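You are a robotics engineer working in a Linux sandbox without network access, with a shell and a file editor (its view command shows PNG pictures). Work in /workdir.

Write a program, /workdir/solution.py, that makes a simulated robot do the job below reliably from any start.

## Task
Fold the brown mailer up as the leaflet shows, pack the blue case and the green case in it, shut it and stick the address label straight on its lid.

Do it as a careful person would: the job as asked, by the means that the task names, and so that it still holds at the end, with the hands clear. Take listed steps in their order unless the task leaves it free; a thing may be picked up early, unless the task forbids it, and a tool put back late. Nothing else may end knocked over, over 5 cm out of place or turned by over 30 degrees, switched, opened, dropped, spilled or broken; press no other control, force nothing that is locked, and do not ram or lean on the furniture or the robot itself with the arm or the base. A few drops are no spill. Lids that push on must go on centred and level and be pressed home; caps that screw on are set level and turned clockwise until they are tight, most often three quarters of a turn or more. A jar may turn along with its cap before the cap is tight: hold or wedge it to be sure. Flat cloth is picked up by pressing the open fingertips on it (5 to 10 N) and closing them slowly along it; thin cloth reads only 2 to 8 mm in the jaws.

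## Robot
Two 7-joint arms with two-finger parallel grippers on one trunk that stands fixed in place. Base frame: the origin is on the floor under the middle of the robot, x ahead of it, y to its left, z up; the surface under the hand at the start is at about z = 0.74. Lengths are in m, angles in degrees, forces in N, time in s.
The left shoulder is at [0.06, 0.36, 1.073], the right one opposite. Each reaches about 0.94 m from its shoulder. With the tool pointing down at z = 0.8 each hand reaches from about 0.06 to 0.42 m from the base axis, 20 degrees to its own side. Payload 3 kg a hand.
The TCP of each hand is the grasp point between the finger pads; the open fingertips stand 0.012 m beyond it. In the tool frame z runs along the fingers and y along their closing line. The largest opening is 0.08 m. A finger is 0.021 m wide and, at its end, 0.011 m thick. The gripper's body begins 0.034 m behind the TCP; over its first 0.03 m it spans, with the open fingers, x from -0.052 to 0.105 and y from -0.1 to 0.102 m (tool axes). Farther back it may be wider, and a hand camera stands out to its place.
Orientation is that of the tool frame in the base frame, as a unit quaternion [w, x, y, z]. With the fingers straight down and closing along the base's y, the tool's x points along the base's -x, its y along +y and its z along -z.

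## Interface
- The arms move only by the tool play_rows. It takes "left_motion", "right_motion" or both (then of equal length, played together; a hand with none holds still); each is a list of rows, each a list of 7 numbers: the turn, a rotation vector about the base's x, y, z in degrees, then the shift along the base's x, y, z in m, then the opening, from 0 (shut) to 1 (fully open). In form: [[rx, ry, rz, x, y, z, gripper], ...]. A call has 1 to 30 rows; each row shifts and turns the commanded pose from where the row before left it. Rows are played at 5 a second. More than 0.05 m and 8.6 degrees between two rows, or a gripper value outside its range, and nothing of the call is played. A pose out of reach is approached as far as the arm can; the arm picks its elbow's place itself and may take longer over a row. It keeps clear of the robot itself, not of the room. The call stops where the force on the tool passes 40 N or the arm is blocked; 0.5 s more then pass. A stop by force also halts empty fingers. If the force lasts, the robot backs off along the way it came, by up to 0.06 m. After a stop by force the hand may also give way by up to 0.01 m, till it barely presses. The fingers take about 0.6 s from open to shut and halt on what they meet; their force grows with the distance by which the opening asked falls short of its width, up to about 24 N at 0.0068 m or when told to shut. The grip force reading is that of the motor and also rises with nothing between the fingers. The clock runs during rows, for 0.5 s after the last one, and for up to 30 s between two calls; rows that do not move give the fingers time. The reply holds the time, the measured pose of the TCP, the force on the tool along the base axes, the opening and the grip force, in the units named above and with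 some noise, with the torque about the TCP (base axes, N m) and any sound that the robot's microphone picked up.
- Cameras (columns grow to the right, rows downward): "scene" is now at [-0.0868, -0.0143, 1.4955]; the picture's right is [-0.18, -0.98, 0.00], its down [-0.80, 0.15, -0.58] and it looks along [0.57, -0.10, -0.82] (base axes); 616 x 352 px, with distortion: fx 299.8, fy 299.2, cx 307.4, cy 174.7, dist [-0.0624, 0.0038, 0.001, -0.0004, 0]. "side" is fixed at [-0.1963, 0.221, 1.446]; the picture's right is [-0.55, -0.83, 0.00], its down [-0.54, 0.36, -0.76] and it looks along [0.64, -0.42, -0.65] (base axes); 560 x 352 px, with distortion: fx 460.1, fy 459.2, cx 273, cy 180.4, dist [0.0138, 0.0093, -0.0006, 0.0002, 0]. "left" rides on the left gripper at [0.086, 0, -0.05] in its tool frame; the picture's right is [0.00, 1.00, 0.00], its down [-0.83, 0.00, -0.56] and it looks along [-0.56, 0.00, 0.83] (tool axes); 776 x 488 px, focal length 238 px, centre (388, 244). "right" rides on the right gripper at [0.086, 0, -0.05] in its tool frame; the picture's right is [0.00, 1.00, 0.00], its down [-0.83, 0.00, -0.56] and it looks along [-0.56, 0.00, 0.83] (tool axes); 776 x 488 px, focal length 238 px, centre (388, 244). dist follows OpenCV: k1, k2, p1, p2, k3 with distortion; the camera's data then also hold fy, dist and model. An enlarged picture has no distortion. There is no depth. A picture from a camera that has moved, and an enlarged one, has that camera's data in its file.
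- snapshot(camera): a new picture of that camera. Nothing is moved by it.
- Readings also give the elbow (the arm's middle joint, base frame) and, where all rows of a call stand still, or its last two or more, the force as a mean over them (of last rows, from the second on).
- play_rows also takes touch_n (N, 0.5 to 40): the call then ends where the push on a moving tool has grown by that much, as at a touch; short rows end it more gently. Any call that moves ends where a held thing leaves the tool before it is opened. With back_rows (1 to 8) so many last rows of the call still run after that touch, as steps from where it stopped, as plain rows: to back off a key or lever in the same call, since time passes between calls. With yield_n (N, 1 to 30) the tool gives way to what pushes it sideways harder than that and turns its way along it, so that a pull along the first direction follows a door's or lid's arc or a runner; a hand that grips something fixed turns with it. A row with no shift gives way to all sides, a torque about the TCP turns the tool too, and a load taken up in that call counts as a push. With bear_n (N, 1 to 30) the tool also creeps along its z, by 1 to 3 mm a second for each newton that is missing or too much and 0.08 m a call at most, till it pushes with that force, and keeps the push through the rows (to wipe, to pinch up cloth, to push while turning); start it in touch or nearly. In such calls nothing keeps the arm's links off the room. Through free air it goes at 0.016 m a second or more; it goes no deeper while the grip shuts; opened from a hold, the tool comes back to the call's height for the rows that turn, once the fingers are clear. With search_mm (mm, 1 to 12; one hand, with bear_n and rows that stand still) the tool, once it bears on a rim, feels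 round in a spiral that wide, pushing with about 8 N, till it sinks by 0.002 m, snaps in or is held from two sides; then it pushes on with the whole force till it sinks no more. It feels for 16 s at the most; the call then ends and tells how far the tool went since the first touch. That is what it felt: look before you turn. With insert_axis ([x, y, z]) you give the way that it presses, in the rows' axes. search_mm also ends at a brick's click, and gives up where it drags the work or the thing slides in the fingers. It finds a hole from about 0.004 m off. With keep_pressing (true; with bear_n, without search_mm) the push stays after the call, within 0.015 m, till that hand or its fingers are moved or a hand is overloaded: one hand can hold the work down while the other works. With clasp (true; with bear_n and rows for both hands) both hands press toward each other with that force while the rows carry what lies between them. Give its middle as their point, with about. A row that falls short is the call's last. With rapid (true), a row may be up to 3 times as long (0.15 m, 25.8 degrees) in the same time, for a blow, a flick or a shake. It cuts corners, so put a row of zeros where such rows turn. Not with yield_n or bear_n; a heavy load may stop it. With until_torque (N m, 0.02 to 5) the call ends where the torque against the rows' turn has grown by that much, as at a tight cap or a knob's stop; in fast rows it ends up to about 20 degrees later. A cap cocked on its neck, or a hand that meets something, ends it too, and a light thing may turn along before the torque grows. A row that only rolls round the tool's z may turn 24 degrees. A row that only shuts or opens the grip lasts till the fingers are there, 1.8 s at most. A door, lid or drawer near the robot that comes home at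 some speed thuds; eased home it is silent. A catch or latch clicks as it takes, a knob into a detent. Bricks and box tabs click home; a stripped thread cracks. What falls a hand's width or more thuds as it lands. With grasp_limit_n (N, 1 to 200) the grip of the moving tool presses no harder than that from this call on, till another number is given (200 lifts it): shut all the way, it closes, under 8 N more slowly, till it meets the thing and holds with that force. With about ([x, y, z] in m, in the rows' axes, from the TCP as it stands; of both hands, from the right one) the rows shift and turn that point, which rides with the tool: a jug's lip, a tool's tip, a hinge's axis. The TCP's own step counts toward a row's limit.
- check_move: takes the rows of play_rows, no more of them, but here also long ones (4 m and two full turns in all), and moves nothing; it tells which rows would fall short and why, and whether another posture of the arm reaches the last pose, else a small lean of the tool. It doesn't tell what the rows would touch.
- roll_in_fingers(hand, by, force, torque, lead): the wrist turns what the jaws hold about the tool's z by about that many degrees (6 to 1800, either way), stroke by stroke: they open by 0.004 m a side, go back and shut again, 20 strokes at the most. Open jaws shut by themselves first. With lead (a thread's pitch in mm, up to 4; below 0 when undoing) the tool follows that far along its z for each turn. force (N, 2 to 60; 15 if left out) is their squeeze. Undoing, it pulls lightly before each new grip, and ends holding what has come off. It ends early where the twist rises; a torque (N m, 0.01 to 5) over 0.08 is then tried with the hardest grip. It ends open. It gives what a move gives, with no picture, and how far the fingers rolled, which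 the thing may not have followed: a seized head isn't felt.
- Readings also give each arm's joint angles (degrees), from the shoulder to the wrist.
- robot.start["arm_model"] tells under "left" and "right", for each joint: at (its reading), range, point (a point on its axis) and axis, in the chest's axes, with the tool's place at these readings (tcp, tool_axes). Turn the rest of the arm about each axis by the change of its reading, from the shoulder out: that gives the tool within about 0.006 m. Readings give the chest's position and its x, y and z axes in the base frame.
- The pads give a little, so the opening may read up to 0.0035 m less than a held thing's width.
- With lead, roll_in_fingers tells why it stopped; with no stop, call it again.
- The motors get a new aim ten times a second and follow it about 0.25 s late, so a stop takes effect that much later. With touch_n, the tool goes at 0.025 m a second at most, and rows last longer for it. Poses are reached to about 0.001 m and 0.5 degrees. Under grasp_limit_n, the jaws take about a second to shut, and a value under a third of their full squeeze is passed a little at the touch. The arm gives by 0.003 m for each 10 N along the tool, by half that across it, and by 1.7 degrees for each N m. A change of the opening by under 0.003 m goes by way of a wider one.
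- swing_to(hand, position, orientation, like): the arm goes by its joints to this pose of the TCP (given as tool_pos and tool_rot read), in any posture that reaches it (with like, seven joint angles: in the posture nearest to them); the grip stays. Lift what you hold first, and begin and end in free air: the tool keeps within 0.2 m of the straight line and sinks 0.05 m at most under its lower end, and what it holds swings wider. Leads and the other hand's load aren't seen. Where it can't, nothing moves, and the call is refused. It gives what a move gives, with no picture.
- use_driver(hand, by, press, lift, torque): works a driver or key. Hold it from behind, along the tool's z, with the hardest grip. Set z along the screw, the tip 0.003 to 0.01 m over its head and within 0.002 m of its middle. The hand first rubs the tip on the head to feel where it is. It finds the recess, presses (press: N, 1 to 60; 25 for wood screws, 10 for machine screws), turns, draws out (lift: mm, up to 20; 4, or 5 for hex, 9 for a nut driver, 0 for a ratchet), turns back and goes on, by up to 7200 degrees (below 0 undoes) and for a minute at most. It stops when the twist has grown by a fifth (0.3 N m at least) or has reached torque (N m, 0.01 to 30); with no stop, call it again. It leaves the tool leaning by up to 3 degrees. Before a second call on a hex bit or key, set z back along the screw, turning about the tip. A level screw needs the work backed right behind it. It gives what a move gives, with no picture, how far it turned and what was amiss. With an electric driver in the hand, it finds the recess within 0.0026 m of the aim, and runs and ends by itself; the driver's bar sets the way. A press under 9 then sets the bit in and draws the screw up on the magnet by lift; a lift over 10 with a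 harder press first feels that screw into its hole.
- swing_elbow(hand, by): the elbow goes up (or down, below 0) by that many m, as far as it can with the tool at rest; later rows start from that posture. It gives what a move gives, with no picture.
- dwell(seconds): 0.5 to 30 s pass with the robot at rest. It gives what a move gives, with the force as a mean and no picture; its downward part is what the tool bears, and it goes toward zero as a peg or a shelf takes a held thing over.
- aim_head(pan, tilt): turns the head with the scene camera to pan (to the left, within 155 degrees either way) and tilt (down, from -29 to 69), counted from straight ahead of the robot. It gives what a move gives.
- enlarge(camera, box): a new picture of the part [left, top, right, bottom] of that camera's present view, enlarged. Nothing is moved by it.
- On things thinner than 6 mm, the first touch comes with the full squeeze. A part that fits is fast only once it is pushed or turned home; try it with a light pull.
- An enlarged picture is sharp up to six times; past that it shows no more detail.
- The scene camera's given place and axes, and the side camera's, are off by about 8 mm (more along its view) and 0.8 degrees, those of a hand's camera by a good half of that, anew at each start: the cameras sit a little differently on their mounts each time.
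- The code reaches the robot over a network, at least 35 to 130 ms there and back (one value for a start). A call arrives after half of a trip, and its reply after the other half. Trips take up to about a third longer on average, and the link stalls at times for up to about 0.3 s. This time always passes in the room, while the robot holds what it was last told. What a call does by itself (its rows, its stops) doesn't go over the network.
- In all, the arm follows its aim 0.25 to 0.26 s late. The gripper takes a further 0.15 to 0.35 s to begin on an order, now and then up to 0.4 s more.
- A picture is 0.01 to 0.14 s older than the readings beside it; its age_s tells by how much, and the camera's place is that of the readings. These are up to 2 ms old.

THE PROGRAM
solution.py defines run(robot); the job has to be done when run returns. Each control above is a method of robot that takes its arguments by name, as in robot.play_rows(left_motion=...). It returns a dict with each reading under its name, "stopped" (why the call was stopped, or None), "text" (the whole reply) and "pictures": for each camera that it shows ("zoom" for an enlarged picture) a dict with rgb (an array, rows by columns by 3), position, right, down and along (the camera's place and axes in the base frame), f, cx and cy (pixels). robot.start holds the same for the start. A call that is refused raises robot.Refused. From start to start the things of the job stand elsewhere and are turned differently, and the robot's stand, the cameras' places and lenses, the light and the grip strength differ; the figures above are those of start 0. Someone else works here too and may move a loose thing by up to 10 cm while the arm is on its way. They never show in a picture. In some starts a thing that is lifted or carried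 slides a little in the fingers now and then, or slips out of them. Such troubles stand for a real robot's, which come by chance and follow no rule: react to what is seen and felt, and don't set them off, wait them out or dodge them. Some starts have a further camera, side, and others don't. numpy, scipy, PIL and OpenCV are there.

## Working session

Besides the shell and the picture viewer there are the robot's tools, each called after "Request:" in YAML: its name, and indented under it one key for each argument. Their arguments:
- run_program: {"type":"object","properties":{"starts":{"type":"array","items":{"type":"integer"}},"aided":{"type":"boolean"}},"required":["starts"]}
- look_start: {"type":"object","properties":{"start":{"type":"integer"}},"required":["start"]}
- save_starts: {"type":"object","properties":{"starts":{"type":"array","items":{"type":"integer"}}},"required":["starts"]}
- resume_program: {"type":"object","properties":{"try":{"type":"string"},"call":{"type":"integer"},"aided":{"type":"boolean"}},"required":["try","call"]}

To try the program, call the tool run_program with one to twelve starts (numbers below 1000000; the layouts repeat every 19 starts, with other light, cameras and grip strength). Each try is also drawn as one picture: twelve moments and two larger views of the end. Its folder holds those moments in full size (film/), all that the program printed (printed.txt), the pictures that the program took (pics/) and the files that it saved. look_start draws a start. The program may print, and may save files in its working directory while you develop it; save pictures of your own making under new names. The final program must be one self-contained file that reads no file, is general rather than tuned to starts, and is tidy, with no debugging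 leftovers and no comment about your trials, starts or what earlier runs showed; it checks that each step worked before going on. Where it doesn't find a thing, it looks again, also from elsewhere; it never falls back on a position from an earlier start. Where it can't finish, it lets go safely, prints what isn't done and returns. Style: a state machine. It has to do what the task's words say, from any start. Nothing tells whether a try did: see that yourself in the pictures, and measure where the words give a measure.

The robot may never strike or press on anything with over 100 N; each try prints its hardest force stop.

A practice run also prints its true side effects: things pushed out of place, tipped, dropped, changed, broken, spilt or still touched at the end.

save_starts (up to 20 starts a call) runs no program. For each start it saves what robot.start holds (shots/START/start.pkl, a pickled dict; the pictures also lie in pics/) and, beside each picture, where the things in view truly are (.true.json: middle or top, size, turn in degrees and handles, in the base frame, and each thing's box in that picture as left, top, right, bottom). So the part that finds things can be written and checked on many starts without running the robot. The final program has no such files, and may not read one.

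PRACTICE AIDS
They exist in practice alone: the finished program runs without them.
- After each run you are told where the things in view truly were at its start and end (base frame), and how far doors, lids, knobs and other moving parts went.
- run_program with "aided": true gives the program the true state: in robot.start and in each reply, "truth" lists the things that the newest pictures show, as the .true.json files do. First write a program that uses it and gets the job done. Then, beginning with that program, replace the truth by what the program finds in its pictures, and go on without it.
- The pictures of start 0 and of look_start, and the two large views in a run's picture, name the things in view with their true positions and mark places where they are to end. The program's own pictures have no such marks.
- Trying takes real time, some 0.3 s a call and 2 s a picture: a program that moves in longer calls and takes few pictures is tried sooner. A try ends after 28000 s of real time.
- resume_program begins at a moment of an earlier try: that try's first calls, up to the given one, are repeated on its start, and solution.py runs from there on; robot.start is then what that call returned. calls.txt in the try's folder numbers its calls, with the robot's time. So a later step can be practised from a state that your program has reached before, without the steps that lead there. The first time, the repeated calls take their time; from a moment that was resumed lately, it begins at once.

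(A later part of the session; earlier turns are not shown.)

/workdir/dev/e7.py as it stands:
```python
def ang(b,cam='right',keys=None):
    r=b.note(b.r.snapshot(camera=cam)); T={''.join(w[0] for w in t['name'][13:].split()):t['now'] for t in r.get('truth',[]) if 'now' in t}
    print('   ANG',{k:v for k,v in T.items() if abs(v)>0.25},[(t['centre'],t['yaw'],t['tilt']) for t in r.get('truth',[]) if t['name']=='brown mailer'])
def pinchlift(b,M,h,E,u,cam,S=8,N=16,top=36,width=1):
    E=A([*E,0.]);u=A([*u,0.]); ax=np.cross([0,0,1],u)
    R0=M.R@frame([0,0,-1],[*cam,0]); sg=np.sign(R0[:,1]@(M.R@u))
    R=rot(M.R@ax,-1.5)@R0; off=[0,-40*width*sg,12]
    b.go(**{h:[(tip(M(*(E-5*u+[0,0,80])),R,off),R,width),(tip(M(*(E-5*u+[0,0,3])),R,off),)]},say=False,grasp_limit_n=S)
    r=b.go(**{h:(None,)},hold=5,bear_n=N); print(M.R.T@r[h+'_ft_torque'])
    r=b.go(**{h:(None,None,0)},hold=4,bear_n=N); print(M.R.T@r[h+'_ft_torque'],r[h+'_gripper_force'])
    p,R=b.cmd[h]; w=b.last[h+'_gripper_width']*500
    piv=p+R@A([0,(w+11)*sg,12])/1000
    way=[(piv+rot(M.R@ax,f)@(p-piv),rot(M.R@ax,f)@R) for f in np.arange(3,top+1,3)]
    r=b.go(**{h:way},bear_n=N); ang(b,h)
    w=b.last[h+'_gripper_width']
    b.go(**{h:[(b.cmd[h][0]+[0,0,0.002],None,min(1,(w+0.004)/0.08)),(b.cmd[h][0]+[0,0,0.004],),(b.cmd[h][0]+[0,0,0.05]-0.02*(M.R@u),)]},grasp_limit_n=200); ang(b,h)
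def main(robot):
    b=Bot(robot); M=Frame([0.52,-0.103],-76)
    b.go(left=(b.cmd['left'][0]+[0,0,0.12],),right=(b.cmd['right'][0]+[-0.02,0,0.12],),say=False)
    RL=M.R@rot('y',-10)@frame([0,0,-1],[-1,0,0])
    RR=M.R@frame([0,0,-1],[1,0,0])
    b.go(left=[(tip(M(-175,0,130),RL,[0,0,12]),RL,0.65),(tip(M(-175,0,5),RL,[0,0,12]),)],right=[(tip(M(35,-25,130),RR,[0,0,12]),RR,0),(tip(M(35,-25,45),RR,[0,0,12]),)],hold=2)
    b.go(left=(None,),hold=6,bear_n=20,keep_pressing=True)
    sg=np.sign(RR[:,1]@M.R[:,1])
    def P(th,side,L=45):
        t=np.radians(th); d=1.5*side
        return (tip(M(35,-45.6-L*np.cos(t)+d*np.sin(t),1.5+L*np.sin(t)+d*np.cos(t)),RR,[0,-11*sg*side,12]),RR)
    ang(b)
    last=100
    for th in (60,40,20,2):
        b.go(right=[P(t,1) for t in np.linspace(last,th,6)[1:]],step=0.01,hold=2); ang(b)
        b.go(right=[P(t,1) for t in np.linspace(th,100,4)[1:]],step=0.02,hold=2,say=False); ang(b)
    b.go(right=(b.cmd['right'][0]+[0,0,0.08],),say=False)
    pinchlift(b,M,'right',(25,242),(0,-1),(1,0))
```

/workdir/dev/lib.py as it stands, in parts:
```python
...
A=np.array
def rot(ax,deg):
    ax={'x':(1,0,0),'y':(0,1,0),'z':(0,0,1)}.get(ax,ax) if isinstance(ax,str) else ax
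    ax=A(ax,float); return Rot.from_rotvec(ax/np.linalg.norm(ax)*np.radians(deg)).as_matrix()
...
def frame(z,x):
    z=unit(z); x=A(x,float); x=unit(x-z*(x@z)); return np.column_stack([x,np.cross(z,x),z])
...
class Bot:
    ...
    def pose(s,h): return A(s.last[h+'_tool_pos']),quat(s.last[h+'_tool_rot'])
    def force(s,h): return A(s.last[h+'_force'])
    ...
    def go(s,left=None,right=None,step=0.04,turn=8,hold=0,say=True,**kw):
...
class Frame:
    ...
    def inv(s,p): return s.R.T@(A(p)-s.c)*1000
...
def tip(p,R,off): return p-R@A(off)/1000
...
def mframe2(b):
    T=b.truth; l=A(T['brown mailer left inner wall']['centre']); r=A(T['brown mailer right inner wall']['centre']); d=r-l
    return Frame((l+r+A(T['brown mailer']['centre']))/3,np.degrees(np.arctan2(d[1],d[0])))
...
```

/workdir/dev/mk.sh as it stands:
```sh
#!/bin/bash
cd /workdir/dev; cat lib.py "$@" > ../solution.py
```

View /workdir/runs/015_start18/film.png

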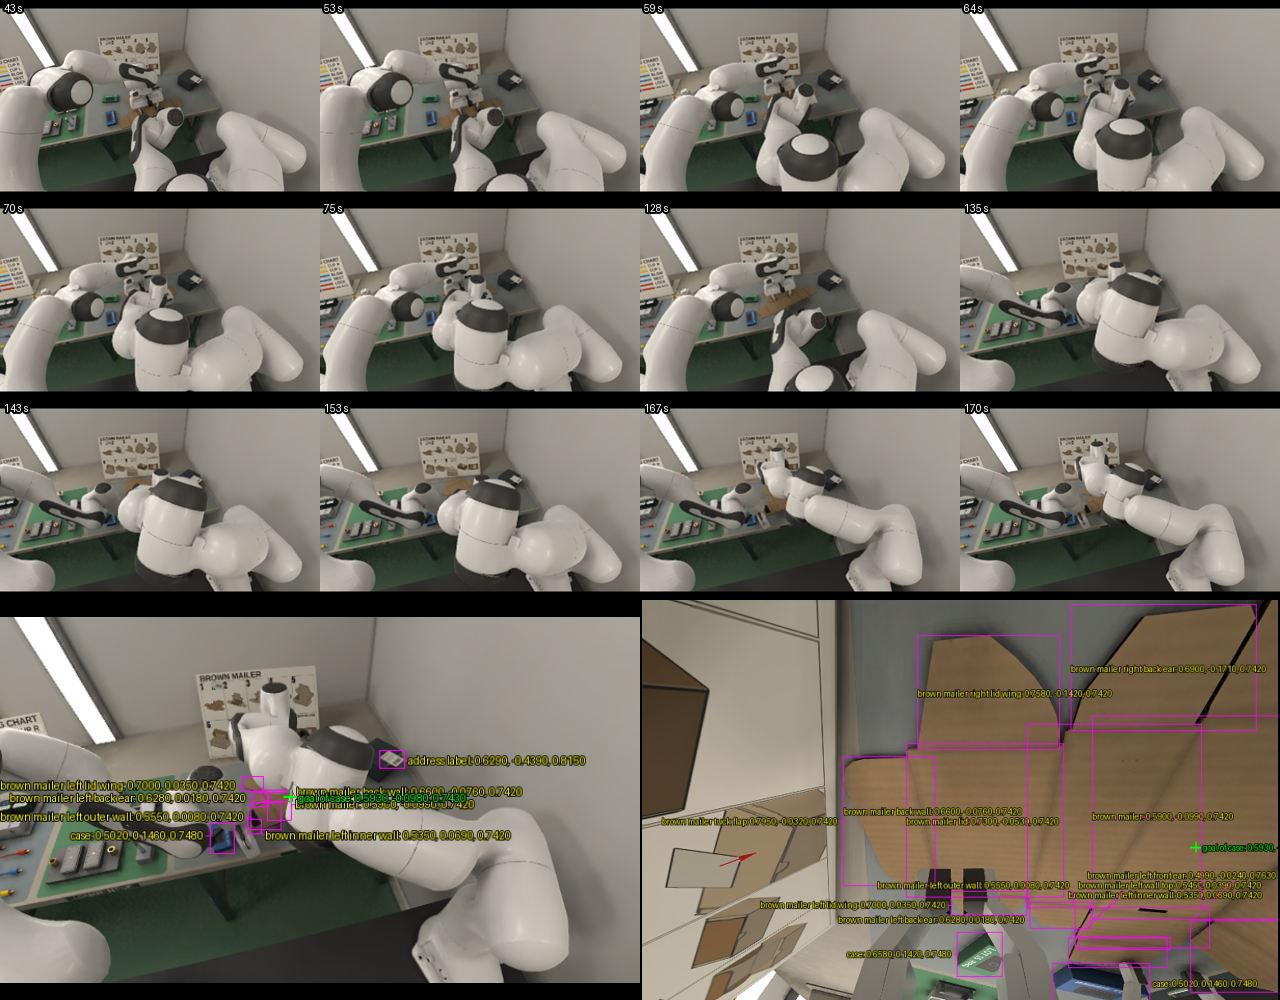

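```bash
cd /workdir; cat runs/015*/calls.txt | tr '\n' ';'; ls runs/015*/ runs/015*/film
```

```text
1 2.8 s play_rows;2 4.6 s play_rows;3 6.0 s play_rows;4 8.3 s play_rows;5 8.4 s snapshot;6 9.5 s dwell;7 15.6 s play_rows;8 18.7 s play_rows;9 18.8 s snapshot;10 21.4 s play_rows;11 21.5 s snapshot;12 25.9 s play_rows;13 25.9 s snapshot;14 28.5 s play_rows;15 28.6 s snapshot;16 33.0 s play_rows;17 33.0 s snapshot;18 35.6 s play_rows;19 35.7 s snapshot;20 40.1 s play_rows;21 40.2 s snapshot;22 42.8 s play_rows;23 42.8 s snapshot;24 53.4 s dwell;25 55.2 s play_rows;26 58.8 s play_rows;27 58.9 s snapshot;28 60.9 s play_rows;29 60.9 s snapshot;30 64.3 s play_rows;31 64.4 s snapshot;32 66.4 s play_rows;33 66.4 s snapshot;34 69.8 s play_rows;35 69.9 s snapshot;36 71.9 s play_rows;37 71.9 s snapshot;38 75.3 s play_rows;39 75.5 s snapshot;40 77.6 s play_rows;41 77.6 s snapshot;42 79.8 s play_rows;43 79.9 s snapshot;44 95.5 s dwell;45 95.5 s snapshot;46 97.5 s play_rows;47 97.6 s snapshot;48 128.2 s dwell;49 129.5 s play_rows;50 135.0 s play_rows;51 137.0 s play_rows;52 137.1 s snapshot;53 139.1 s play_rows;54 139.2 s snapshot;55 140.8 s play_rows;56 140.8 s snapshot;57 142.8 s play_rows;58 142.9 s snapshot;59 144.5 s play_rows;60 144.6 s snapshot;61 147.6 s play_rows;62 147.7 s snapshot;63 149.9 s play_rows;64 150.0 s snapshot;65 152.9 s play_rows;66 153.2 s snapshot;67 155.3 s play_rows;68 155.4 s snapshot;69 156.4 s play_rows;70 158.7 s play_rows;71 160.5 s play_rows;72 167.1 s play_rows;73 168.5 s play_rows;74 168.6 s snapshot;75 170.0 s play_rows;76 170.1 s snapshot;runs/015_start18/:
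calls.txt
film
film.png
pics
printed.txt
solution.py

runs/015_start18/film:
00_43s.png
01_53s.png
02_59s.png
03_64s.png
04_70s.png
05_75s.png
06_128s.png
07_135s.png
08_143s.png
09_153s.png
10_167s.png
11_170s.png
```

```bash
cd /workdir; python - <<'E'
s=open('dev/e7.py').read()
s=s[:s.index('def main')]+'''
def upd(b,M):
    t=b.truth['brown mailer']; return Frame(t['centre'],t['yaw'])
def main(robot):
    b=Bot(robot); M=mframe2(b)
    b.go(left=([0.5,0.3,1.0],),say=False)
    pinchlift(b,M,'right',(35,-103.5),(0,1),(1,0)); M=upd(b,M)
    RL=M.R@rot('y',-10)@frame([0,0,-1],[-1,0,0])
    RR=M.R@frame([0,0,-1],[1,0,0])
    sg=np.sign(RR[:,1]@M.R[:,1])
    def P(th,side,L=45):
        t=np.radians(th); d=1.5*side
        return (tip(M(35,-45.6-L*np.cos(t)+d*np.sin(t),1.5+L*np.sin(t)+d*np.cos(t)),RR,[0,-11*sg*side,12]),RR)
    b.go(left=[(tip(M(-175,0,130),RL,[0,0,12]),RL,0.65),(tip(M(-175,0,5),RL,[0,0,12]),)],right=[(tip(M(35,-125,70),RR,[0,0,12]),RR,0),(tip(M(35,-125,8),RR,[0,0,12]),)],hold=2)
    b.go(left=(None,),hold=6,bear_n=20,keep_pressing=True)
    ang(b)
    def E(th,L=58):
        t=np.radians(th); return (tip(M(35,-45.6-L*np.cos(t)-1.5*np.sin(t),1.5+L*np.sin(t)-10),RR,[0,11*sg,12]),RR)
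    b.go(right=[E(t,56) for t in (20,25,30,40,50,60,75,90)]+[P(t,-1) for t in (100,115,130)],step=0.01,hold=2); ang(b)
    b.go(right=[P(t,-1) for t in (110,90,60)],step=0.02,hold=2,say=False); ang(b)
    b.go(right=[(b.cmd['right'][0]+[0,0,0.04],),(tip(M(35,-25,80),RR,[0,0,12]),),P(100,1)],say=False)
    for th in (50,30,15,2):
        b.go(right=[P(t,1) for t in np.linspace(100,th,6)[1:]],step=0.01,hold=2); ang(b)
        b.go(right=[P(t,1) for t in np.linspace(th,100,4)[1:]],step=0.02,hold=2,say=False); ang(b)
    b.go(right=(b.cmd['right'][0]+[0,0,0.08],),say=False)
    M=upd(b,M)
    pinchlift(b,M,'right',(25,242),(0,-1),(1,0))
    print(b.last['left_joint angles'],b.last['right_joint angles'])
'''
open('dev/e7.py','w').write(s)
E
dev/mk.sh e7.py
```

```text
(no output)
```

Request:
run_program:
  starts: [8]
  aided: true

```text
start 8: the program ran to its end; ended at 70 s after 40 calls; force stops 1, the hardest at 40 N; side effects: order box left inner is still touched; picture: runs/016_start8/film.png
truly, at the start (base frame, m): brown mailer middle [0.528, -0.121, 0.741], turned -104.0 degrees; case middle [0.734, 0.2, 0.748], turned 80.0 degrees; brown mailer inside top [0.532, -0.122, 0.743], turned -104.0 degrees; case middle [0.669, 0.064, 0.748], turned -111.0 degrees; address label middle [0.65, -0.473, 0.815], turned -63.0 degrees; brown mailer left inner wall middle [0.571, 0.051, 0.741], turned to -0.0 degrees (shut 90.0, open 0.0); guide pin middle [0.54, 0.315, 0.792], turned -90.0 degrees; brown mailer left wall top middle [0.563, 0.02, 0.741], turned to -0.0 degrees (shut 90.0, open 0.0); small black plate middle [0.655, 0.325, 0.76], turned -90.0 degrees; guide pin middle [0.49, 0.315, 0.792], turned -90.0 degrees; brown mailer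 left outer wall middle [0.555, -0.011, 0.741], turned to -0.0 degrees (shut 90.0, open 0.0); brown mailer left back ear middle [0.623, -0.042, 0.741], turned to 0.0 degrees (shut 90.0, open 0.0); pin block middle [0.515, 0.315, 0.752], turned -90.0 degrees; brown mailer right inner wall middle [0.486, -0.292, 0.741], turned to -0.0 degrees (shut 90.0, open 0.0); brown mailer right wall top middle [0.494, -0.261, 0.741], turned to -0.0 degrees (shut 90.0, open 0.0); brown mailer right back ear middle [0.575, -0.235, 0.741], turned to 0.0 degrees (shut 90.0, open 0.0)
truly, at the end (base frame, m): brown mailer middle [0.535, -0.122, 0.742], turned -103.0 degrees; case middle [0.734, 0.2, 0.748], turned 80.0 degrees; brown mailer inside top [0.539, -0.123, 0.743], turned -103.0 degrees; case middle [0.669, 0.064, 0.748], turned -111.0 degrees; address label middle [0.65, -0.473, 0.815], turned -63.0 degrees; brown mailer left inner wall middle [0.574, 0.05, 0.741], turned to 0.5 degrees (shut 90.0, open 0.0); brown mailer left wall top middle [0.567, 0.019, 0.741], turned to -0.5 degrees (shut 90.0, open 0.0); brown mailer left outer wall middle [0.56, -0.013, 0.742], turned to -0.0 degrees (shut 90.0, open 0.0); brown mailer tuck flap middle [0.747, -0.17, 0.742], turned to 0.4 degrees (shut 90.0, open 0.0); brown mailer lid middle [0.679, -0.155, 0.742], turned to 0.1 degrees (shut 90.0, open 0.0); brown mailer left back ear middle [0.628, -0.041, 0.742], turned to 0.2 degrees (shut 90.0, open 0.0); brown mailer left front ear middle [0.486, -0.009, 0.742], turned to 0.0 degrees (shut 90.0, open 0.0); brown mailer right lid wing middle [0.659, -0.245, 0.742], turned to 0.2 degrees (shut 90.0, open 0.0); brown mailer back wall middle [0.608, -0.139, 0.742], turned to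 -0.1 degrees (shut 90.0, open 0.0); brown mailer left lid wing middle [0.699, -0.064, 0.742], turned to 0.1 degrees (shut 90.0, open 0.0); brown mailer right back ear middle [0.585, -0.235, 0.742], turned to 0.2 degrees (shut 90.0, open 0.0)
truly, parts that move: brown mailer left inner wall turns from 90 (shut) to 0 (open) degrees: -0 at the start, -0 to -0 on the way, -0 at the end; brown mailer left wall top turns from 90 (shut) to 0 (open) degrees: -0 at the start, -0 to -0 on the way, -0 at the end; brown mailer left outer wall turns from 90 (shut) to 0 (open) degrees: -0 at the start, -0 to -0 on the way, -0 at the end; brown mailer left back ear turns from 90 (shut) to 0 (open) degrees: 0 at the start, 0 to 0 on the way, 0 at the end; brown mailer right inner wall turns from 90 (shut) to 0 (open) degrees: -0 at the start, -0 to -0 on the way, -0 at the end; brown mailer right wall top turns from 90 (shut) to 0 (open) degrees: -0 at the start, -0 to -0 on the way, -0 at the end; brown mailer right back ear turns from 90 (shut) to 0 (open) degrees: 0 at the start, 0 to 0 on the way, 0 at the end; brown mailer right outer wall turns from 90 (shut) to 0 (open) degrees: -0 at the start, -0 to -0 on the way, -0 at the end
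1], -104.0, 0)]
t=22.3 l p[0.5708 0.0518 0.7591] e[-1.  -1.   2.3] a0.4 F[0.1 0.4 0. ] w0.0517 | r p[ 0.3996 -0.124   0.7578] e[ 0.4 -1.3 -2.2] a0.7 F[ 0.7 -0.6  0. ] w0.0000 ['stops so far: 1, the hardest at 40 N']
t=24.3 l p[0.5725 0.0507 0.7571] e[ 0.7 -2.1  0.3] a0.5 F[-5.   6.2 20.3] w0.0521 ['stops so far: 1, the hardest at 40 N']
   ANG {'liw': 0.3} [([0.53, -0.12, 0.742], -104.0, 0)]
t=28.7 r p[ 0.4922 -0.1464  0.7892] e[-0.4 -0.4  0.3] a0.7 F[-1.1 -0.1  0.2] w0.0000 ['stops so far: 1, the hardest at 40 N']
   ANG {'liw': 0.3} [([0.53, -0.12, 0.742], -104.0, 0)]
   ANG {'liw': 0.3} [([0.53, -0.12, 0.742], -104.0, 0)]
t=34.4 r p[ 0.4597 -0.1379  0.7877] e[-0.3 -0.  -1.2] a0.7 F[-0.3  0.1  0.1] w0.0000 ['stops so far: 1, the hardest at 40 N']
   ANG {'liw': 0.3, 'lwt': -0.3} [([0.53, -0.12, 0.742], -104.0, 0)]
   ANG {'liw': 0.3, 'lwt': -0.3} [([0.53, -0.12, 0.742], -104.0, 0)]
t=39.4 r p[ 0.4488 -0.1354  0.7756] e[-1.1 -0.1 -1.7] a0.7 F[-0.2  1.  -0.1] w0.0000 ['stops so far: 1, the hardest at 40 N']
   ANG {'liw': 0.3, 'lwt': -0.3} [([0.53, -0.12, 0.742], -104.0, 0)]
   ANG {'liw': 0.3, 'lwt': -0.3} [([0.53, -0.12, 0.742], -104.0, 0)]
t=44.4 r p[ 0.4443 -0.1334  0.7658] e[-0.9  0.8 -0.8] a0.7 F[ 0.7  0.6 -0.8] w0.0000 ['stops so far: 1, the hardest at 40 N']
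   ANG {'liw': 0.3, 'lwt': -0.3} [([0.53, -0.12, 0.742], -104.0, 0)]
   ANG {'liw': 0.3, 'lwt': -0.3} [([0.53, -0.12, 0.742], -104.0, 0)]
t=50.0 r p[ 0.4428 -0.133   0.7549] e[-0.6  0.7 -1.7] a0.7 F[ 0.1 -0.9 -0.2] w0.0000 ['stops so far: 1, the hardest at 40 N']
   ANG {'liw': 0.3, 'lwt': -0.3} [([0.53, -0.12, 0.742], -104.0, 0)]
   ANG {'liw': 0.3, 'lwt': -0.3} [([0.53, -0.12, 0.742], -104.0, 0)]
t=58.6 r p[ 0.7263 -0.1962  0.7531] e[ 1.2 -1.8 -2.9] a0.4 F[-7.9 -2.7 17.3] w0.0797 ['stops so far: 1, the hardest at 40 N']
[ 0.1261 -0.051  -0.06  ]
t=65.0 r p[ 0.7274 -0.194   0.7539] e[1.1 2.2 0.8] a0.4 F[-0.4 -1.3 12.4] w0.0717 ['stops so far: 1, the hardest at 40 N']
[-0.1674 -0.0314  0.01  ] 5.5
t=68.2 r p[ 0.7094 -0.1882  0.7706] e[-3.2  2.1 -9. ] a1.3 F[-9.8  3.1 15.6] w0.0469 ['stops so far: 1, the hardest at 40 N']
   ANG {'liw': 0.4, 'lwt': -0.4, 'tf': 0.4} [([0.535, -0.122, 0.742], -103.0, 0)]
t=69.9 r p[ 0.7302 -0.1984  0.8112] e[ 1.4 -5.4 -9.4] a1.1 F[-0.1  0.5  0.9] w0.0511 ['stops so far: 1, the hardest at 40 N']
   ANG {'liw': 0.5, 'lwt': -0.5, 'tf': 0.4} [([0.535, -0.122, 0.742], -103.0, 0)]
[18.0, 39.5, 12.0, 115.5, 4.5, 23.1, -80.8] [34.6, 43.7, -25.6, 109.3, -42.0, 1.1, -14.0]
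```

```bash
cd /workdir; head -9 runs/016*/printed.txt | cut -c1-330; python dev/mont.py last 2 1.2 0,1,-2,-1
```

```text
t=6.8 r p[ 0.4551 -0.137   0.7538] e[ 2.   1.1 -2.2] a0.3 F[-4.1 -2.5 16.1] w0.0799 
[ 0.1478 -0.0561  0.01  ]
t=13.2 r p[ 0.4545 -0.1374  0.7534] e[-0.6 -0.4 -0.4] a0.3 F[-3.2 -0.2 14.1] w0.0710 
[ 0.1333 -0.0391 -0.13  ] 9.0
t=15.9 r p[ 0.4684 -0.1396  0.7695] e[-0.8  1.4 -9.4] a11.2 F[-0.7  0.7  4.2] w0.0534 ['stops so far: 1, the hardest at 40 N', 'stopped in row 11 (right hand): the force on the tool passed its limit at 40 N (the readings are from after th']
   ANG {} [([0.528, -0.119, 0.741], -104.0, 0)]
t=17.5 r p[ 0.4478 -0.1373  0.8172] e[-1.2 -2.5 -2.3] a0.6 F[ 0.   0.5 -0.4] w0.0575 ['stops so far: 1, the hardest at 40 N']
   ANG {} [([0.529, -0.119, 0.741], -104.0, 0)]
t=22.3 l p[0.5708 0.0518 0.7591] e[-1.  -1.   2.3] a0.4 F[0.1 0.4 0. ] w0.0517 | r p[ 0.3996 -0.124   0.7578] e[ 0.4 -1.3 -2.2] a0.7 F[ 0.7 -0.6  0. ] w0.0000 ['stops so far: 1, the hardest at 40 N']
/workdir/runs/016_start8 4
```

View /tmp/m.png

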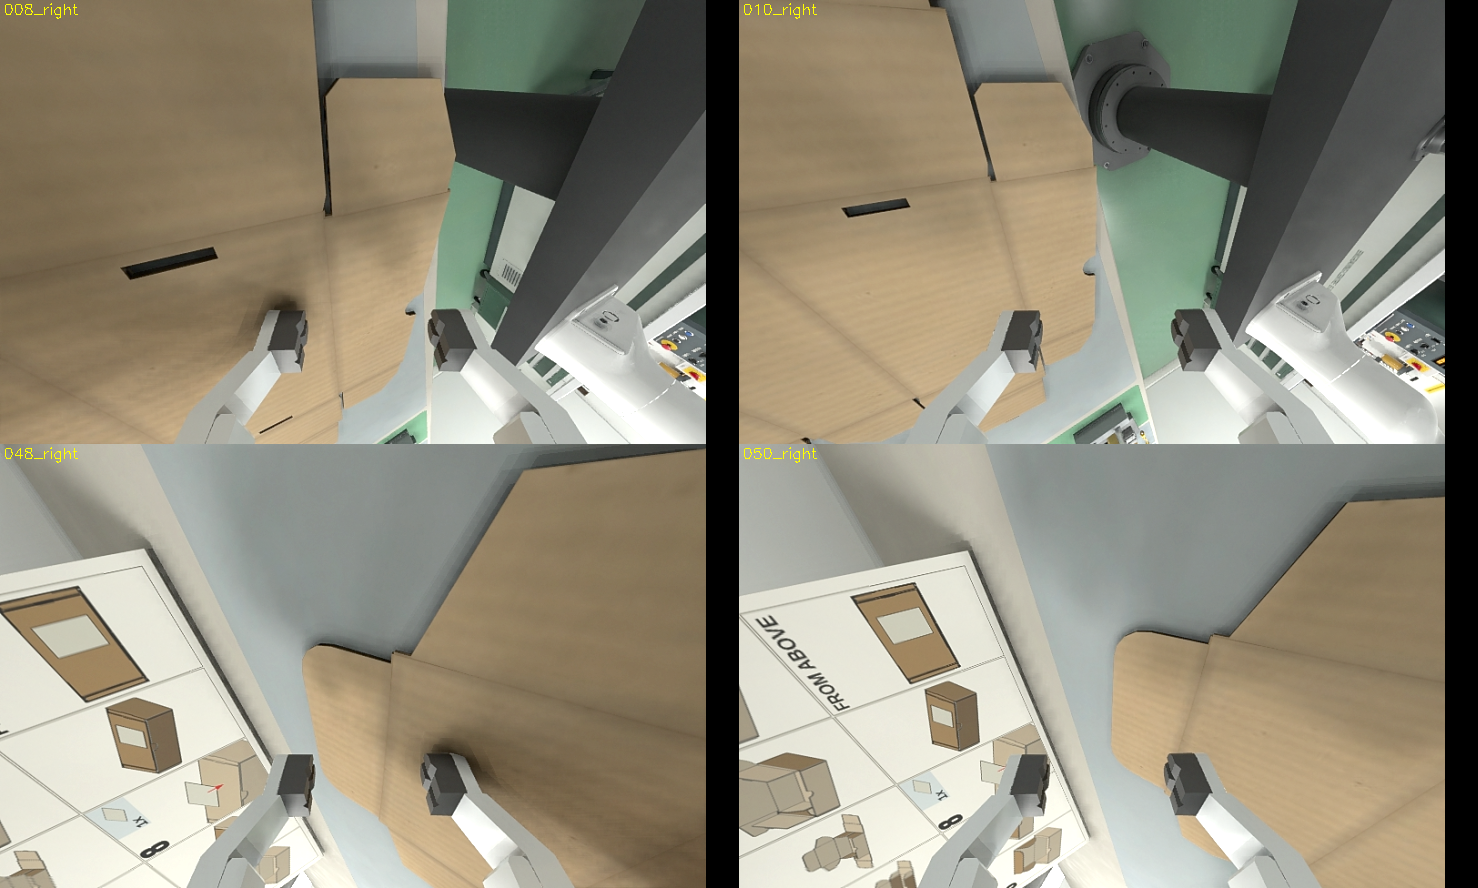

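```bash
cd /workdir; python - <<'E'
s=open('dev/e7.py').read()
a=s.index('def pinchlift'); c=s.index('def upd')
s=s[:a]+'''def pinchlift(b,M,h,E,u,cam,top=30,pre=4.5,deep=9):
    E=A([*E,0.]);u=A([*u,0.]); ax=M.R@np.cross([0,0,1],u)
    R0=M.R@frame([0,0,-1],[*cam,0]); sg=np.sign(R0[:,1]@(M.R@u))
    R=rot(ax,-2)@R0; off=[0,-40*sg,12]
    b.go(**{h:[(tip(M(*(E-4*u+[0,0,80])),R,off),R,1),(tip(M(*(E-4*u+[0,0,3])),R,off),)]},say=False)
    r=b.go(**{h:(None,)},hold=4,bear_n=5); print(M.R.T@r[h+'_ft_torque'])
    r=b.go(**{h:(None,None,68/80)},hold=3,bear_n=5); print(M.R.T@r[h+'_ft_torque'],r[h+'_gripper_force'])
    r=b.go(**{h:(b.cmd[h][0]-[0,0,deep/1000],)},step=0.003,hold=1); print(M.R.T@r[h+'_ft_torque'],r[h+'_gripper_force'])
    r=b.go(**{h:(None,None,(68-pre)/80)},hold=2); print(M.R.T@r[h+'_ft_torque'],r[h+'_gripper_force'])
    p,R=b.cmd[h]
    piv=p+R@A([0,(33+9)*sg,11])/1000
    for fs in ((1.5,3,4.5,6),(9,12,15),(18,21,24,27,30)):
        r=b.go(**{h:[(piv+rot(ax,f)@(p-piv),rot(ax,f)@R,None if f<17 else (68-pre-3.2)/80) for f in fs]}); print(r[h+'_gripper_force']); ang(b,h)
    b.go(**{h:[(b.cmd[h][0]+[0,0,deep/1000],),(b.cmd[h][0]+[0,0,0.02],None,0.9),(b.cmd[h][0]+[0,0,0.06]-0.02*(M.R@u),)]},step=0.01,say=False); ang(b,h)
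'''+s[c:]
s=s.replace("    pinchlift(b,M,'right',(35,-103.5),(0,1),(1,0)); M=upd(b,M)\n","    pinchlift(b,M,'right',(35,-103.5),(0,1),(1,0)); M=upd(b,M)\n    if b.truth['brown mailer front wall']['now']<10: return\n")
open('dev/e7.py','w').write(s)
E
dev/mk.sh e7.py
```

```text
(no output)
```

Request:
run_program:
  starts: [8]
  aided: true

```text
start 8: the program ran to its end; ended at 19 s after 14 calls; force stops 0; side effects: none; picture: runs/017_start8/film.png
truly, at the start (base frame, m): brown mailer middle [0.528, -0.121, 0.741], turned -104.0 degrees; case middle [0.734, 0.2, 0.748], turned 80.0 degrees; brown mailer inside top [0.532, -0.122, 0.743], turned -104.0 degrees; case middle [0.669, 0.064, 0.748], turned -111.0 degrees; address label middle [0.65, -0.473, 0.815], turned -63.0 degrees; brown mailer left inner wall middle [0.571, 0.051, 0.741], turned to -0.0 degrees (shut 90.0, open 0.0); guide pin middle [0.54, 0.315, 0.792], turned -90.0 degrees; brown mailer left wall top middle [0.563, 0.02, 0.741], turned to -0.0 degrees (shut 90.0, open 0.0); small black plate middle [0.655, 0.325, 0.76], turned -90.0 degrees; guide pin middle [0.49, 0.315, 0.792], turned -90.0 degrees; brown mailer left outer wall middle [0.555, -0.011, 0.741], turned to -0.0 degrees (shut 90.0, open 0.0); brown mailer left back ear middle [0.623, -0.042, 0.741], turned to 0.0 degrees (shut 90.0, open 0.0); pin block middle [0.515, 0.315, 0.752], turned -90.0 degrees; brown mailer right inner wall middle [0.486, -0.292, 0.741], turned to -0.0 degrees (shut 90.0, open 0.0); brown mailer right wall top middle [0.494, -0.261, 0.741], turned to -0.0 degrees (shut 90.0, open 0.0); brown mailer right back ear middle [0.575, -0.235, 0.741], turned to 0.0 degrees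 (shut 90.0, open 0.0)
truly, at the end (base frame, m): brown mailer middle [0.535, -0.122, 0.742], turned -104.0 degrees; case middle [0.734, 0.2, 0.748], turned 80.0 degrees; brown mailer inside top [0.539, -0.123, 0.743], turned -104.0 degrees; case middle [0.669, 0.064, 0.748], turned -111.0 degrees; address label middle [0.65, -0.473, 0.815], turned -63.0 degrees; brown mailer front wall middle [0.463, -0.104, 0.742], turned to 0.2 degrees (shut 90.0, open 0.0); brown mailer right front ear middle [0.44, -0.201, 0.742], turned to 0.3 degrees (shut 90.0, open 0.0); brown mailer right outer wall middle [0.508, -0.231, 0.742], turned to 0.4 degrees (shut 90.0, open 0.0); brown mailer left front ear middle [0.488, -0.008, 0.742], turned to 0.0 degrees (shut 90.0, open 0.0); brown mailer right wall top middle [0.5, -0.262, 0.742], turned to -0.1 degrees (shut 90.0, open 0.0); brown mailer back wall middle [0.607, -0.14, 0.742], turned to 0.0 degrees (shut 90.0, open 0.0); brown mailer right inner wall middle [0.493, -0.293, 0.742], turned to -0.0 degrees (shut 90.0, open 0.0); brown mailer right back ear middle [0.582, -0.236, 0.742], turned to 0.0 degrees (shut 90.0, open 0.0); brown mailer left outer wall middle [0.562, -0.013, 0.742], turned to 0.0 degrees (shut 90.0, open 0.0); guide pin middle [0.49, 0.315, 0.792], turned -90.0 degrees; guide pin middle [0.54, 0.315, 0.792], turned -90.0 degrees
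truly, parts that move: brown mailer left inner wall turns from 90 (shut) to 0 (open) degrees: -0 at the start, -0 to -0 on the way, -0 at the end; brown mailer left wall top turns from 90 (shut) to 0 (open) degrees: -0 at the start, -0 to -0 on the way, -0 at the end; brown mailer left outer wall turns from 90 (shut) to 0 (open) degrees: -0 at the start, -0 to -0 on the way, 0 at the end; brown mailer left back ear turns from 90 (shut) to 0 (open) degrees: 0 at the start, 0 to 0 on the way, 0 at the end; brown mailer right inner wall turns from 90 (shut) to 0 (open) degrees: -0 at the start, -0 to -0 on the way, -0 at the end; brown mailer right wall top turns from 90 (shut) to 0 (open) degrees: -0 at the start, -0 to -0 on the way, -0 at the end; brown mailer right back ear turns from 90 (shut) to 0 (open) degrees: 0 at the start, 0 to 0 on the way, 0 at the end; brown mailer right outer wall turns from 90 (shut) to 0 (open) degrees: -0 at the start, -0 to -0 on the way, -0 at the end
t=6.6 r p[ 0.4557 -0.1384  0.754 ] e[ 1.7 -0.1 -2.4] a0.1 F[-0.3 -0.7  5.9] w0.0802 
[-0.1068 -0.0265  0.05  ]
t=8.4 r p[ 0.4561 -0.1382  0.754 ] e[0.4 0.2 0. ] a0.1 F[-0.3 -0.3  4.6] w0.0679 
[ 0.0265 -0.0655  0.03  ] 0.0
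t=9.9 r p[ 0.4561 -0.1382  0.7538] e[0.  0.  8.8] a0.1 F[-6.8 -2.6 26.7] w0.0679 
[-0.1531 -0.1307 -0.01  ] 0.1
t=11.6 r p[ 0.456  -0.1384  0.7531] e[-0.1 -0.2  8.1] a0.1 F[-5.7 -1.8 28.7] w0.0646 
[-0.2086 -0.0311 -0.02  ] 3.0
t=13.0 r p[ 0.4572 -0.1402  0.7553] e[-0.1 -1.7  5.9] a1.9 F[-5.9 -2.2 23.1] w0.0645 
1.5
   ANG {'fw': 5.2, 'rfe': 0.3, 'row': 0.3} [([0.535, -0.121, 0.741], -104.0, 0)]
t=14.4 r p[ 0.4624 -0.1403  0.761 ] e[ 2.5 -1.2  5.4] a1.6 F[-6.5 -2.2 23.1] w0.0628 
0.1
   ANG {'rfe': 0.3, 'row': 0.3} [([0.535, -0.121, 0.741], -104.0, 0)]
t=16.3 r p[ 0.4691 -0.1403  0.7694] e[2.9 0.4 4.5] a1.5 F[-0.5  2.7 18.3] w0.0587 
0.1
   ANG {'rfe': 0.3, 'row': 0.3} [([0.534, -0.121, 0.741], -104.0, 0)]
   ANG {'rfe': 0.3, 'row': 0.4} [([0.535, -0.122, 0.742], -104.0, 0)]
```

```bash
cd /workdir; head -20 runs/012*/printed.txt | cut -c1-200; for r in 004 005 006; do echo == $r; cut -c1-170 runs/${r}_*/printed.txt | tail -22; done
```

```text
t=6.0 r p[ 0.507  -0.2901  0.7539] e[-1.5  0.1  6.6] a0.1 F[-0.1  1.1  0.6] w0.0802 ['stopped in row 5 (right hand): the force on the tool changed by as much as was asked; the commanded pose now l']
t=7.7 r p[ 0.507  -0.2901  0.7537] e[ 0.   0.  -0.2] a0.3 F[-4.4 -0.9 12.8] w0.0802 
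[-0.06, 0.08, 0.0]
t=14.1 r p[ 0.5086 -0.2909  0.753 ] e[ 1.6 -0.8 -0.7] a0.3 F[-2.6 -1.6 12. ] w0.0726 
[0.04, 0.03, -0.03] 5.0
t=15.7 r p[ 0.508  -0.2906  0.7555] e[ 0.8 -1.3 -1.5] a0.8 F[-2.1 -2.  13.6] w0.0707 
[0.47, -0.05, 0.01] 6.5
   ANG riw=2 rwt=2 row=-0 rbe=0 rfe=0 rlw=0 bw=0 fw=0 l=-0 [([0.529, -0.123, 0.742], -104.0, 0)]
t=18.0 r p[ 0.5089 -0.2874  0.7616] e[ 0.3  1.  -0.2] a0.6 F[-3.3 -3.9 15.7] w0.0702 
[0.59, -0.08, 0.1] 8.0
   ANG riw=7 rwt=7 row=-0 rbe=0 rfe=0 rlw=0 bw=0 fw=0 l=-0 [([0.529, -0.123, 0.742], -104.0, 0)]
t=20.3 r p[ 0.51   -0.2853  0.7681] e[ 0.4 -0.9  0.6] a0.2 F[ 0.8 -3.1 16.1] w0.0690 
[0.57, -0.16, 0.02] 7.7
   ANG riw=13 rwt=12 row=-0 rbe=0 rfe=0 rlw=0 bw=0 fw=0 l=-0 [([0.529, -0.123, 0.742], -104.0, 0)]
t=22.3 r p[ 0.5121 -0.2798  0.7708] e[ 1.2  1.8 -2.6] a0.1 F[ 1.1 -1.4 16.8] w0.0672 
[0.51, -0.15, 0.0] 5.1
   ANG riw=22 rwt=15 row=-0 rbe=0 rfe=0 rlw=0 bw=0 fw=0 l=-0 [([0.53, -0.123, 0.742], -104.0, 0)]
   ANG riw=5 rwt=0 row=-0 rbe=0 rfe=0 rlw=0 bw=0 fw=0 l=-0 [([0.532, -0.117, 0.742], -104.0, 0)]
t=30.1 r p[ 0.451  -0.1426  0.7543] e[-5.4 -3.2 -5. ] a0.8 F[-0.4 -0.6  0. ] w0.0795 ['stops so far: 1, the hardest at 40 N', 'stopped in row 14 (right hand): the force on the tool passed its limit at
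t=31.4 r p[ 0.4511 -0.1423  0.7543] e[ 0.1  0.3 12. ] a0.2 F[-0.9 -0.2  1. ] w0.0796 ['stops so far: 1, the hardest at 40 N', 'stopped in row 3 (right hand): the force on the tool changed by as much a
== 004
 [-0.1045  0.9921  0.0694]
 [ 0.      0.0698 -0.9976]] [[-0.0987  0.9945  0.0345]
 [ 0.9387  0.1045 -0.3285]
 [-0.3304  0.     -0.9439]]
t=3.6 l p[ 0.5018 -0.0574  0.7675] e[ 0.4 -0.1  1.2] a0.3 F[0.1 0.3 0.4] w0.0000 | r p[ 0.5234 -0.2762  0.7662] e[-1.  -0.2 -0.6] a0.3 F[ 0.4 -0.2  0.2] w0.0800  
t=5.7 l p[ 0.5018 -0.0577  0.7583] e[ 0.4 -0.4 12. ] a0.2 F[-0.1  0.   1.1] w0.0000 stopped in row 7 (left hand): the force on the tool changed by as much as was asked; t
t=7.4 l p[ 0.5034 -0.0579  0.7579] e[ 1.6 -0.2 -0.4] a0.2 F[-2.8  1.7  6.4] w0.0000  
t=9.6 r p[ 0.5222 -0.2765  0.756 ] e[-2.2 -0.5  9.2] a0.3 F[-0.4  0.7 -0.3] w0.0800 stopped in row 8 (right hand): the force on the tool changed by as much as was asked; 
t=10.9 r p[ 0.5223 -0.2765  0.756 ] e[0.1 0.  0. ] a0.0 F[0.  1.2 0.8] w0.0800  
touch at [215.3079  -2.134    1.239 ]
t=12.1 r p[ 0.5258 -0.2749  0.7572] e[1.4 1.1 0.7] a0.0 F[-0.1  0.  -0.1] w0.0800  
t=14.1 r p[ 0.5261 -0.2727  0.7556] e[  3.3 -11.6  -0.9] a0.3 F[ 0.4 -0.4  0.1] w0.0800 stopped in row 7 (right hand): the force on the tool changed by as much as was ask
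edge at [211.9259   2.0424   0.839 ]
t=15.5 r p[ 0.5261 -0.2727  0.7556] e[0. 0. 0.] a0.3 F[ 0.2 -0.6 -0.3] w0.0800  
t=17.1 r p[ 0.5228 -0.2708  0.7601] e[-1.2  1.6  0.6] a0.3 F[ 0.5 -0.1 -0.2] w0.0800  
   ANG {'right inner wall': -0.0, 'right wall top': -0.0, 'right outer wall': 0.0, 'left outer wall': 0.0, 'back wall': 0.0, 'front wall': 0.0, 'left back ear': 0.0, 'lef
t=18.8 r p[ 0.5233 -0.2719  0.7639] e[-0.6 -0.5 -0.6] a0.3 F[ 0.1  0.4 -0.2] w0.0800  
   ANG {'right inner wall': -0.0, 'right wall top': -0.0, 'right outer wall': 0.0, 'left outer wall': 0.0, 'back wall': 0.0, 'front wall': 0.0, 'left back ear': 0.0, 'lef
t=20.8 r p[ 0.5227 -0.2692  0.7722] e[-1.1  0.7  0.7] a0.3 F[ 0.1 -1.  -0.1] w0.0800  
   ANG {'right inner wall': -0.0, 'right wall top': -0.0, 'right outer wall': 0.0, 'left outer wall': 0.0, 'back wall': 0.0, 'front wall': 0.0, 'left back ear': 0.0, 'lef
t=23.1 r p[ 0.5215 -0.266   0.7812] e[-1.9  0.9 -0.3] a0.3 F[-0.7 -0.2  1.6] w0.0800  
   ANG {'right inner wall': -0.0, 'right wall top': -0.0, 'right outer wall': 0.0, 'left outer wall': 0.0, 'back wall': 0.0, 'front wall': 0.0, 'left back ear': 0.0, 'lef
== 005
t=17.2 r p[ 0.5227 -0.2717  0.7548] e[-1.2  0.3 -1.2] a0.0 F[1.3 0.6 0.6] w0.0800 
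[209.5815  -1.13     0.039 ]
t=18.5 r p[ 0.5236 -0.2699  0.7568] e[-0.1  0.1  0.8] a0.0 F[-1.5 -0.2  0.4] w0.0800 
[207.8854  -0.0467   2.039 ]
t=19.9 r p[ 0.5229 -0.2692  0.7553] e[-0.5 -1.2 -0.7] a0.3 F[-1.3 -1.7  0.3] w0.0800 
[207.1161  -0.6697   0.539 ]
t=21.3 r p[ 0.5225 -0.269   0.7555] e[-0.8 -2.  -0.5] a0.2 F[-0.5 -3.7  0. ] w0.0800 
[206.8754  -1.0466   0.739 ]
t=22.7 r p[ 0.5229 -0.2688  0.7562] e[-0.3 -2.8  0.2] a0.3 F[-0.1 -4.8 -0.9] w0.0800 
[206.7183  -0.6279   1.439 ]
t=24.2 r p[ 0.5217 -0.2685  0.759 ] e[-1.5 -3.   0. ] a0.3 F[ 0.2 -6.3  0. ] w0.0800 
[206.2945  -1.79     4.239 ]
   ANG riw=0 rwt=0 row=1 low=0 bw=0 fw=0 lbe=0 lfe=0 rfe=0 rbe=0 lwt=-0 [([0.507, -0.101, 0.741], -84.0, 0)]
t=26.1 r p[ 0.5222 -0.2664  0.7647] e[-0.9 -1.9  0.7] a0.4 F[-0.1 -7.4  0.4] w0.0800 
[204.2582  -1.0732   9.939 ]
   ANG riw=3 rwt=3 row=2 low=0 bw=0 fw=0 lbe=0 lfe=0 rfe=0 rbe=0 lwt=-0 [([0.507, -0.101, 0.741], -84.0, 0)]
t=28.2 r p[ 0.5223 -0.2625  0.7707] e[-0.6  0.5 -0.3] a0.1 F[-0.9 -0.2  0.1] w0.0800 
[200.3901  -0.5661  15.939 ]
   ANG riw=1 rwt=1 row=-0 low=0 bw=0 fw=0 lbe=0 lfe=0 rfe=0 rbe=0 lwt=-0 [([0.507, -0.101, 0.741], -84.0, 0)]
t=30.7 r p[ 0.5218 -0.2592  0.781 ] e[-0.8  0.9  0. ] a0.1 F[0.2 0.  0.1] w0.0800 
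[197.0559  -0.7184  26.239 ]
   ANG rwt=1 riw=1 row=-0 low=0 bw=0 fw=0 lbe=0 lfe=0 rfe=0 rbe=0 lwt=-0 [([0.507, -0.101, 0.741], -84.0, 0)]
== 006
[  48.6465 -103.3099   -9.5781]
t=15.3 r p[ 0.4015 -0.161   0.7459] e[-1.2  1.1 -0.5] a0.1 F[-5.3  0.7  1.7] w0.0001 
[  48.7292 -103.0418   -9.4874]
t=16.7 r p[ 0.4016 -0.161   0.7459] e[-3.   0.9 -0.5] a0.3 F[-10.2  -0.1   3.6] w0.0001 
[  48.8173 -102.9919   -9.5102]
t=18.3 r p[ 0.4022 -0.1617  0.7507] e[-3.1  0.2 -0.6] a0.4 F[-5.6  0.4 -2. ] w0.0001 
[  49.4982 -102.9143   -4.9083]
   ANG low=0 fw=0 rfe=0 lbe=0 lwt=-0 lfe=0 bw=0 liw=-0 row=0 llw=0 rwt=-0 [([0.508, -0.101, 0.741], -84.0, 0)]
t=20.2 r p[ 0.4064 -0.1614  0.7574] e[0.1 0.4 1.2] a0.1 F[-0.5  0.4 -0.2] w0.0001 
[ 49.6581 -98.9938   1.672 ]
   ANG low=0 fw=-0 rfe=0 lbe=0 lwt=-0 lfe=0 bw=0 liw=-0 row=0 llw=0 rwt=-0 [([0.509, -0.101, 0.741], -83.0, 0)]
t=22.2 r p[ 0.4091 -0.1609  0.7656] e[-0.4  0.5 -0.1] a0.2 F[ 0.1  0.1 -0.6] w0.0001 
[ 49.4211 -97.0623   9.5689]
   ANG low=0 fw=0 rfe=0 lbe=0 lwt=-0 lfe=0 bw=0 liw=-0 row=0 llw=0 rwt=-0 [([0.509, -0.101, 0.741], -83.0, 0)]
t=24.3 r p[ 0.413  -0.1597  0.7753] e[-1.4  1.2  0.8] a0.3 F[ 0.3  0.7 -0.6] w0.0001 
[ 48.5948 -93.9848  18.9766]
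   ANG low=0 fw=0 rfe=0 lbe=0 lwt=-0 lfe=0 bw=0 liw=-0 row=0 llw=0 rwt=-0 [([0.51, -0.101, 0.741], -83.0, 0)]
t=26.3 r p[ 0.4201 -0.1603  0.7819] e[-0.5 -0.1 -0.6] a0.2 F[-0.1  0.3  0.4] w0.0001 
[ 49.9761 -87.8012  25.3665]
   ANG low=0 fw=0 rfe=0 lbe=0 lwt=-0 lfe=0 bw=0 liw=-0 row=0 rwt=-0 llw=0 [([0.51, -0.102, 0.741], -84.0, 0)]
t=28.4 r p[ 0.3843 -0.1628  0.7965] e[-0.5  1.2  1.1] a0.3 F[-0.4  0.1  0.1] w0.0001 
   ANG low=0 lbe=0 lwt=-0 lfe=0 fw=0 rfe=0 bw=0 liw=-0 llw=0 row=0 l=-0 [([0.51, -0.102, 0.741], -84.0, 0)]
```

```bash
cd /workdir; python - <<'E'
s=open('dev/e7.py').read()
s=s[:s.index('def main')]+'''
def main(robot):
    b=Bot(robot); ang(b); M=upd(b,None)
    b.go(right=(b.cmd['right'][0]+[-0.02,0,0.06],),say=False)
    b.go(left=(None,),hold=6,bear_n=28,keep_pressing=True)
    ang(b); M=upd(b,None)
    RR=M.R@frame([0,0,-1],[0,-1,0])
    def P(th,side,L=45):
        t=np.radians(th); d=1.5*side
        return (tip(M(35,-45.6-L*np.cos(t)+d*np.sin(t),1.5+L*np.sin(t)+d*np.cos(t)),RR,[8.7*side,0,12]),RR)
    b.go(right=[(tip(M(35,-90,90),RR,[0,0,12]),RR,0),(tip(M(35,-35,80),RR,[0,0,12]),),P(90,1)],say=False)
    for th in (50,30,15,2):
        b.go(right=[P(t,1) for t in np.linspace(90,th,6)[1:]],step=0.01,hold=2,say=False); ang(b)
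        b.go(right=[P(t,1) for t in np.linspace(th,90,4)[1:]],step=0.02,hold=2,say=False); ang(b)
    b.go(right=(b.cmd['right'][0]+[0,0,0.04],),say=False)
    for name,R,x in(('flat',RR,0),('back',M.R@rot('y',20)@M.R.T@RR,0),('side',M.R@rot('x',20)@M.R.T@RR,0)):
        print(name)
        b.go(right=[(tip(M(100,0,60),R,[0,0,12]),R),(tip(M(100,0,10),R,[0,0,12]),)],say=False)
        b.go(right=(None,),hold=10,bear_n=9,say=False)
        p=b.cmd['right'][0]-[0,0,0.003]
        for d in(0.015,0.03,0.015,0):
            b.go(right=(p+M.R@[d,0,0],),step=0.005,say=False); print(M.R.T@b.force('right'),M.inv(b.pose('right')[0]))
        b.go(right=(p+[0,0,0.04],),say=False); ang(b)
'''
open('dev/e8.py','w').write(s)
E
dev/mk.sh e8.py
```

```text
(no output)
```

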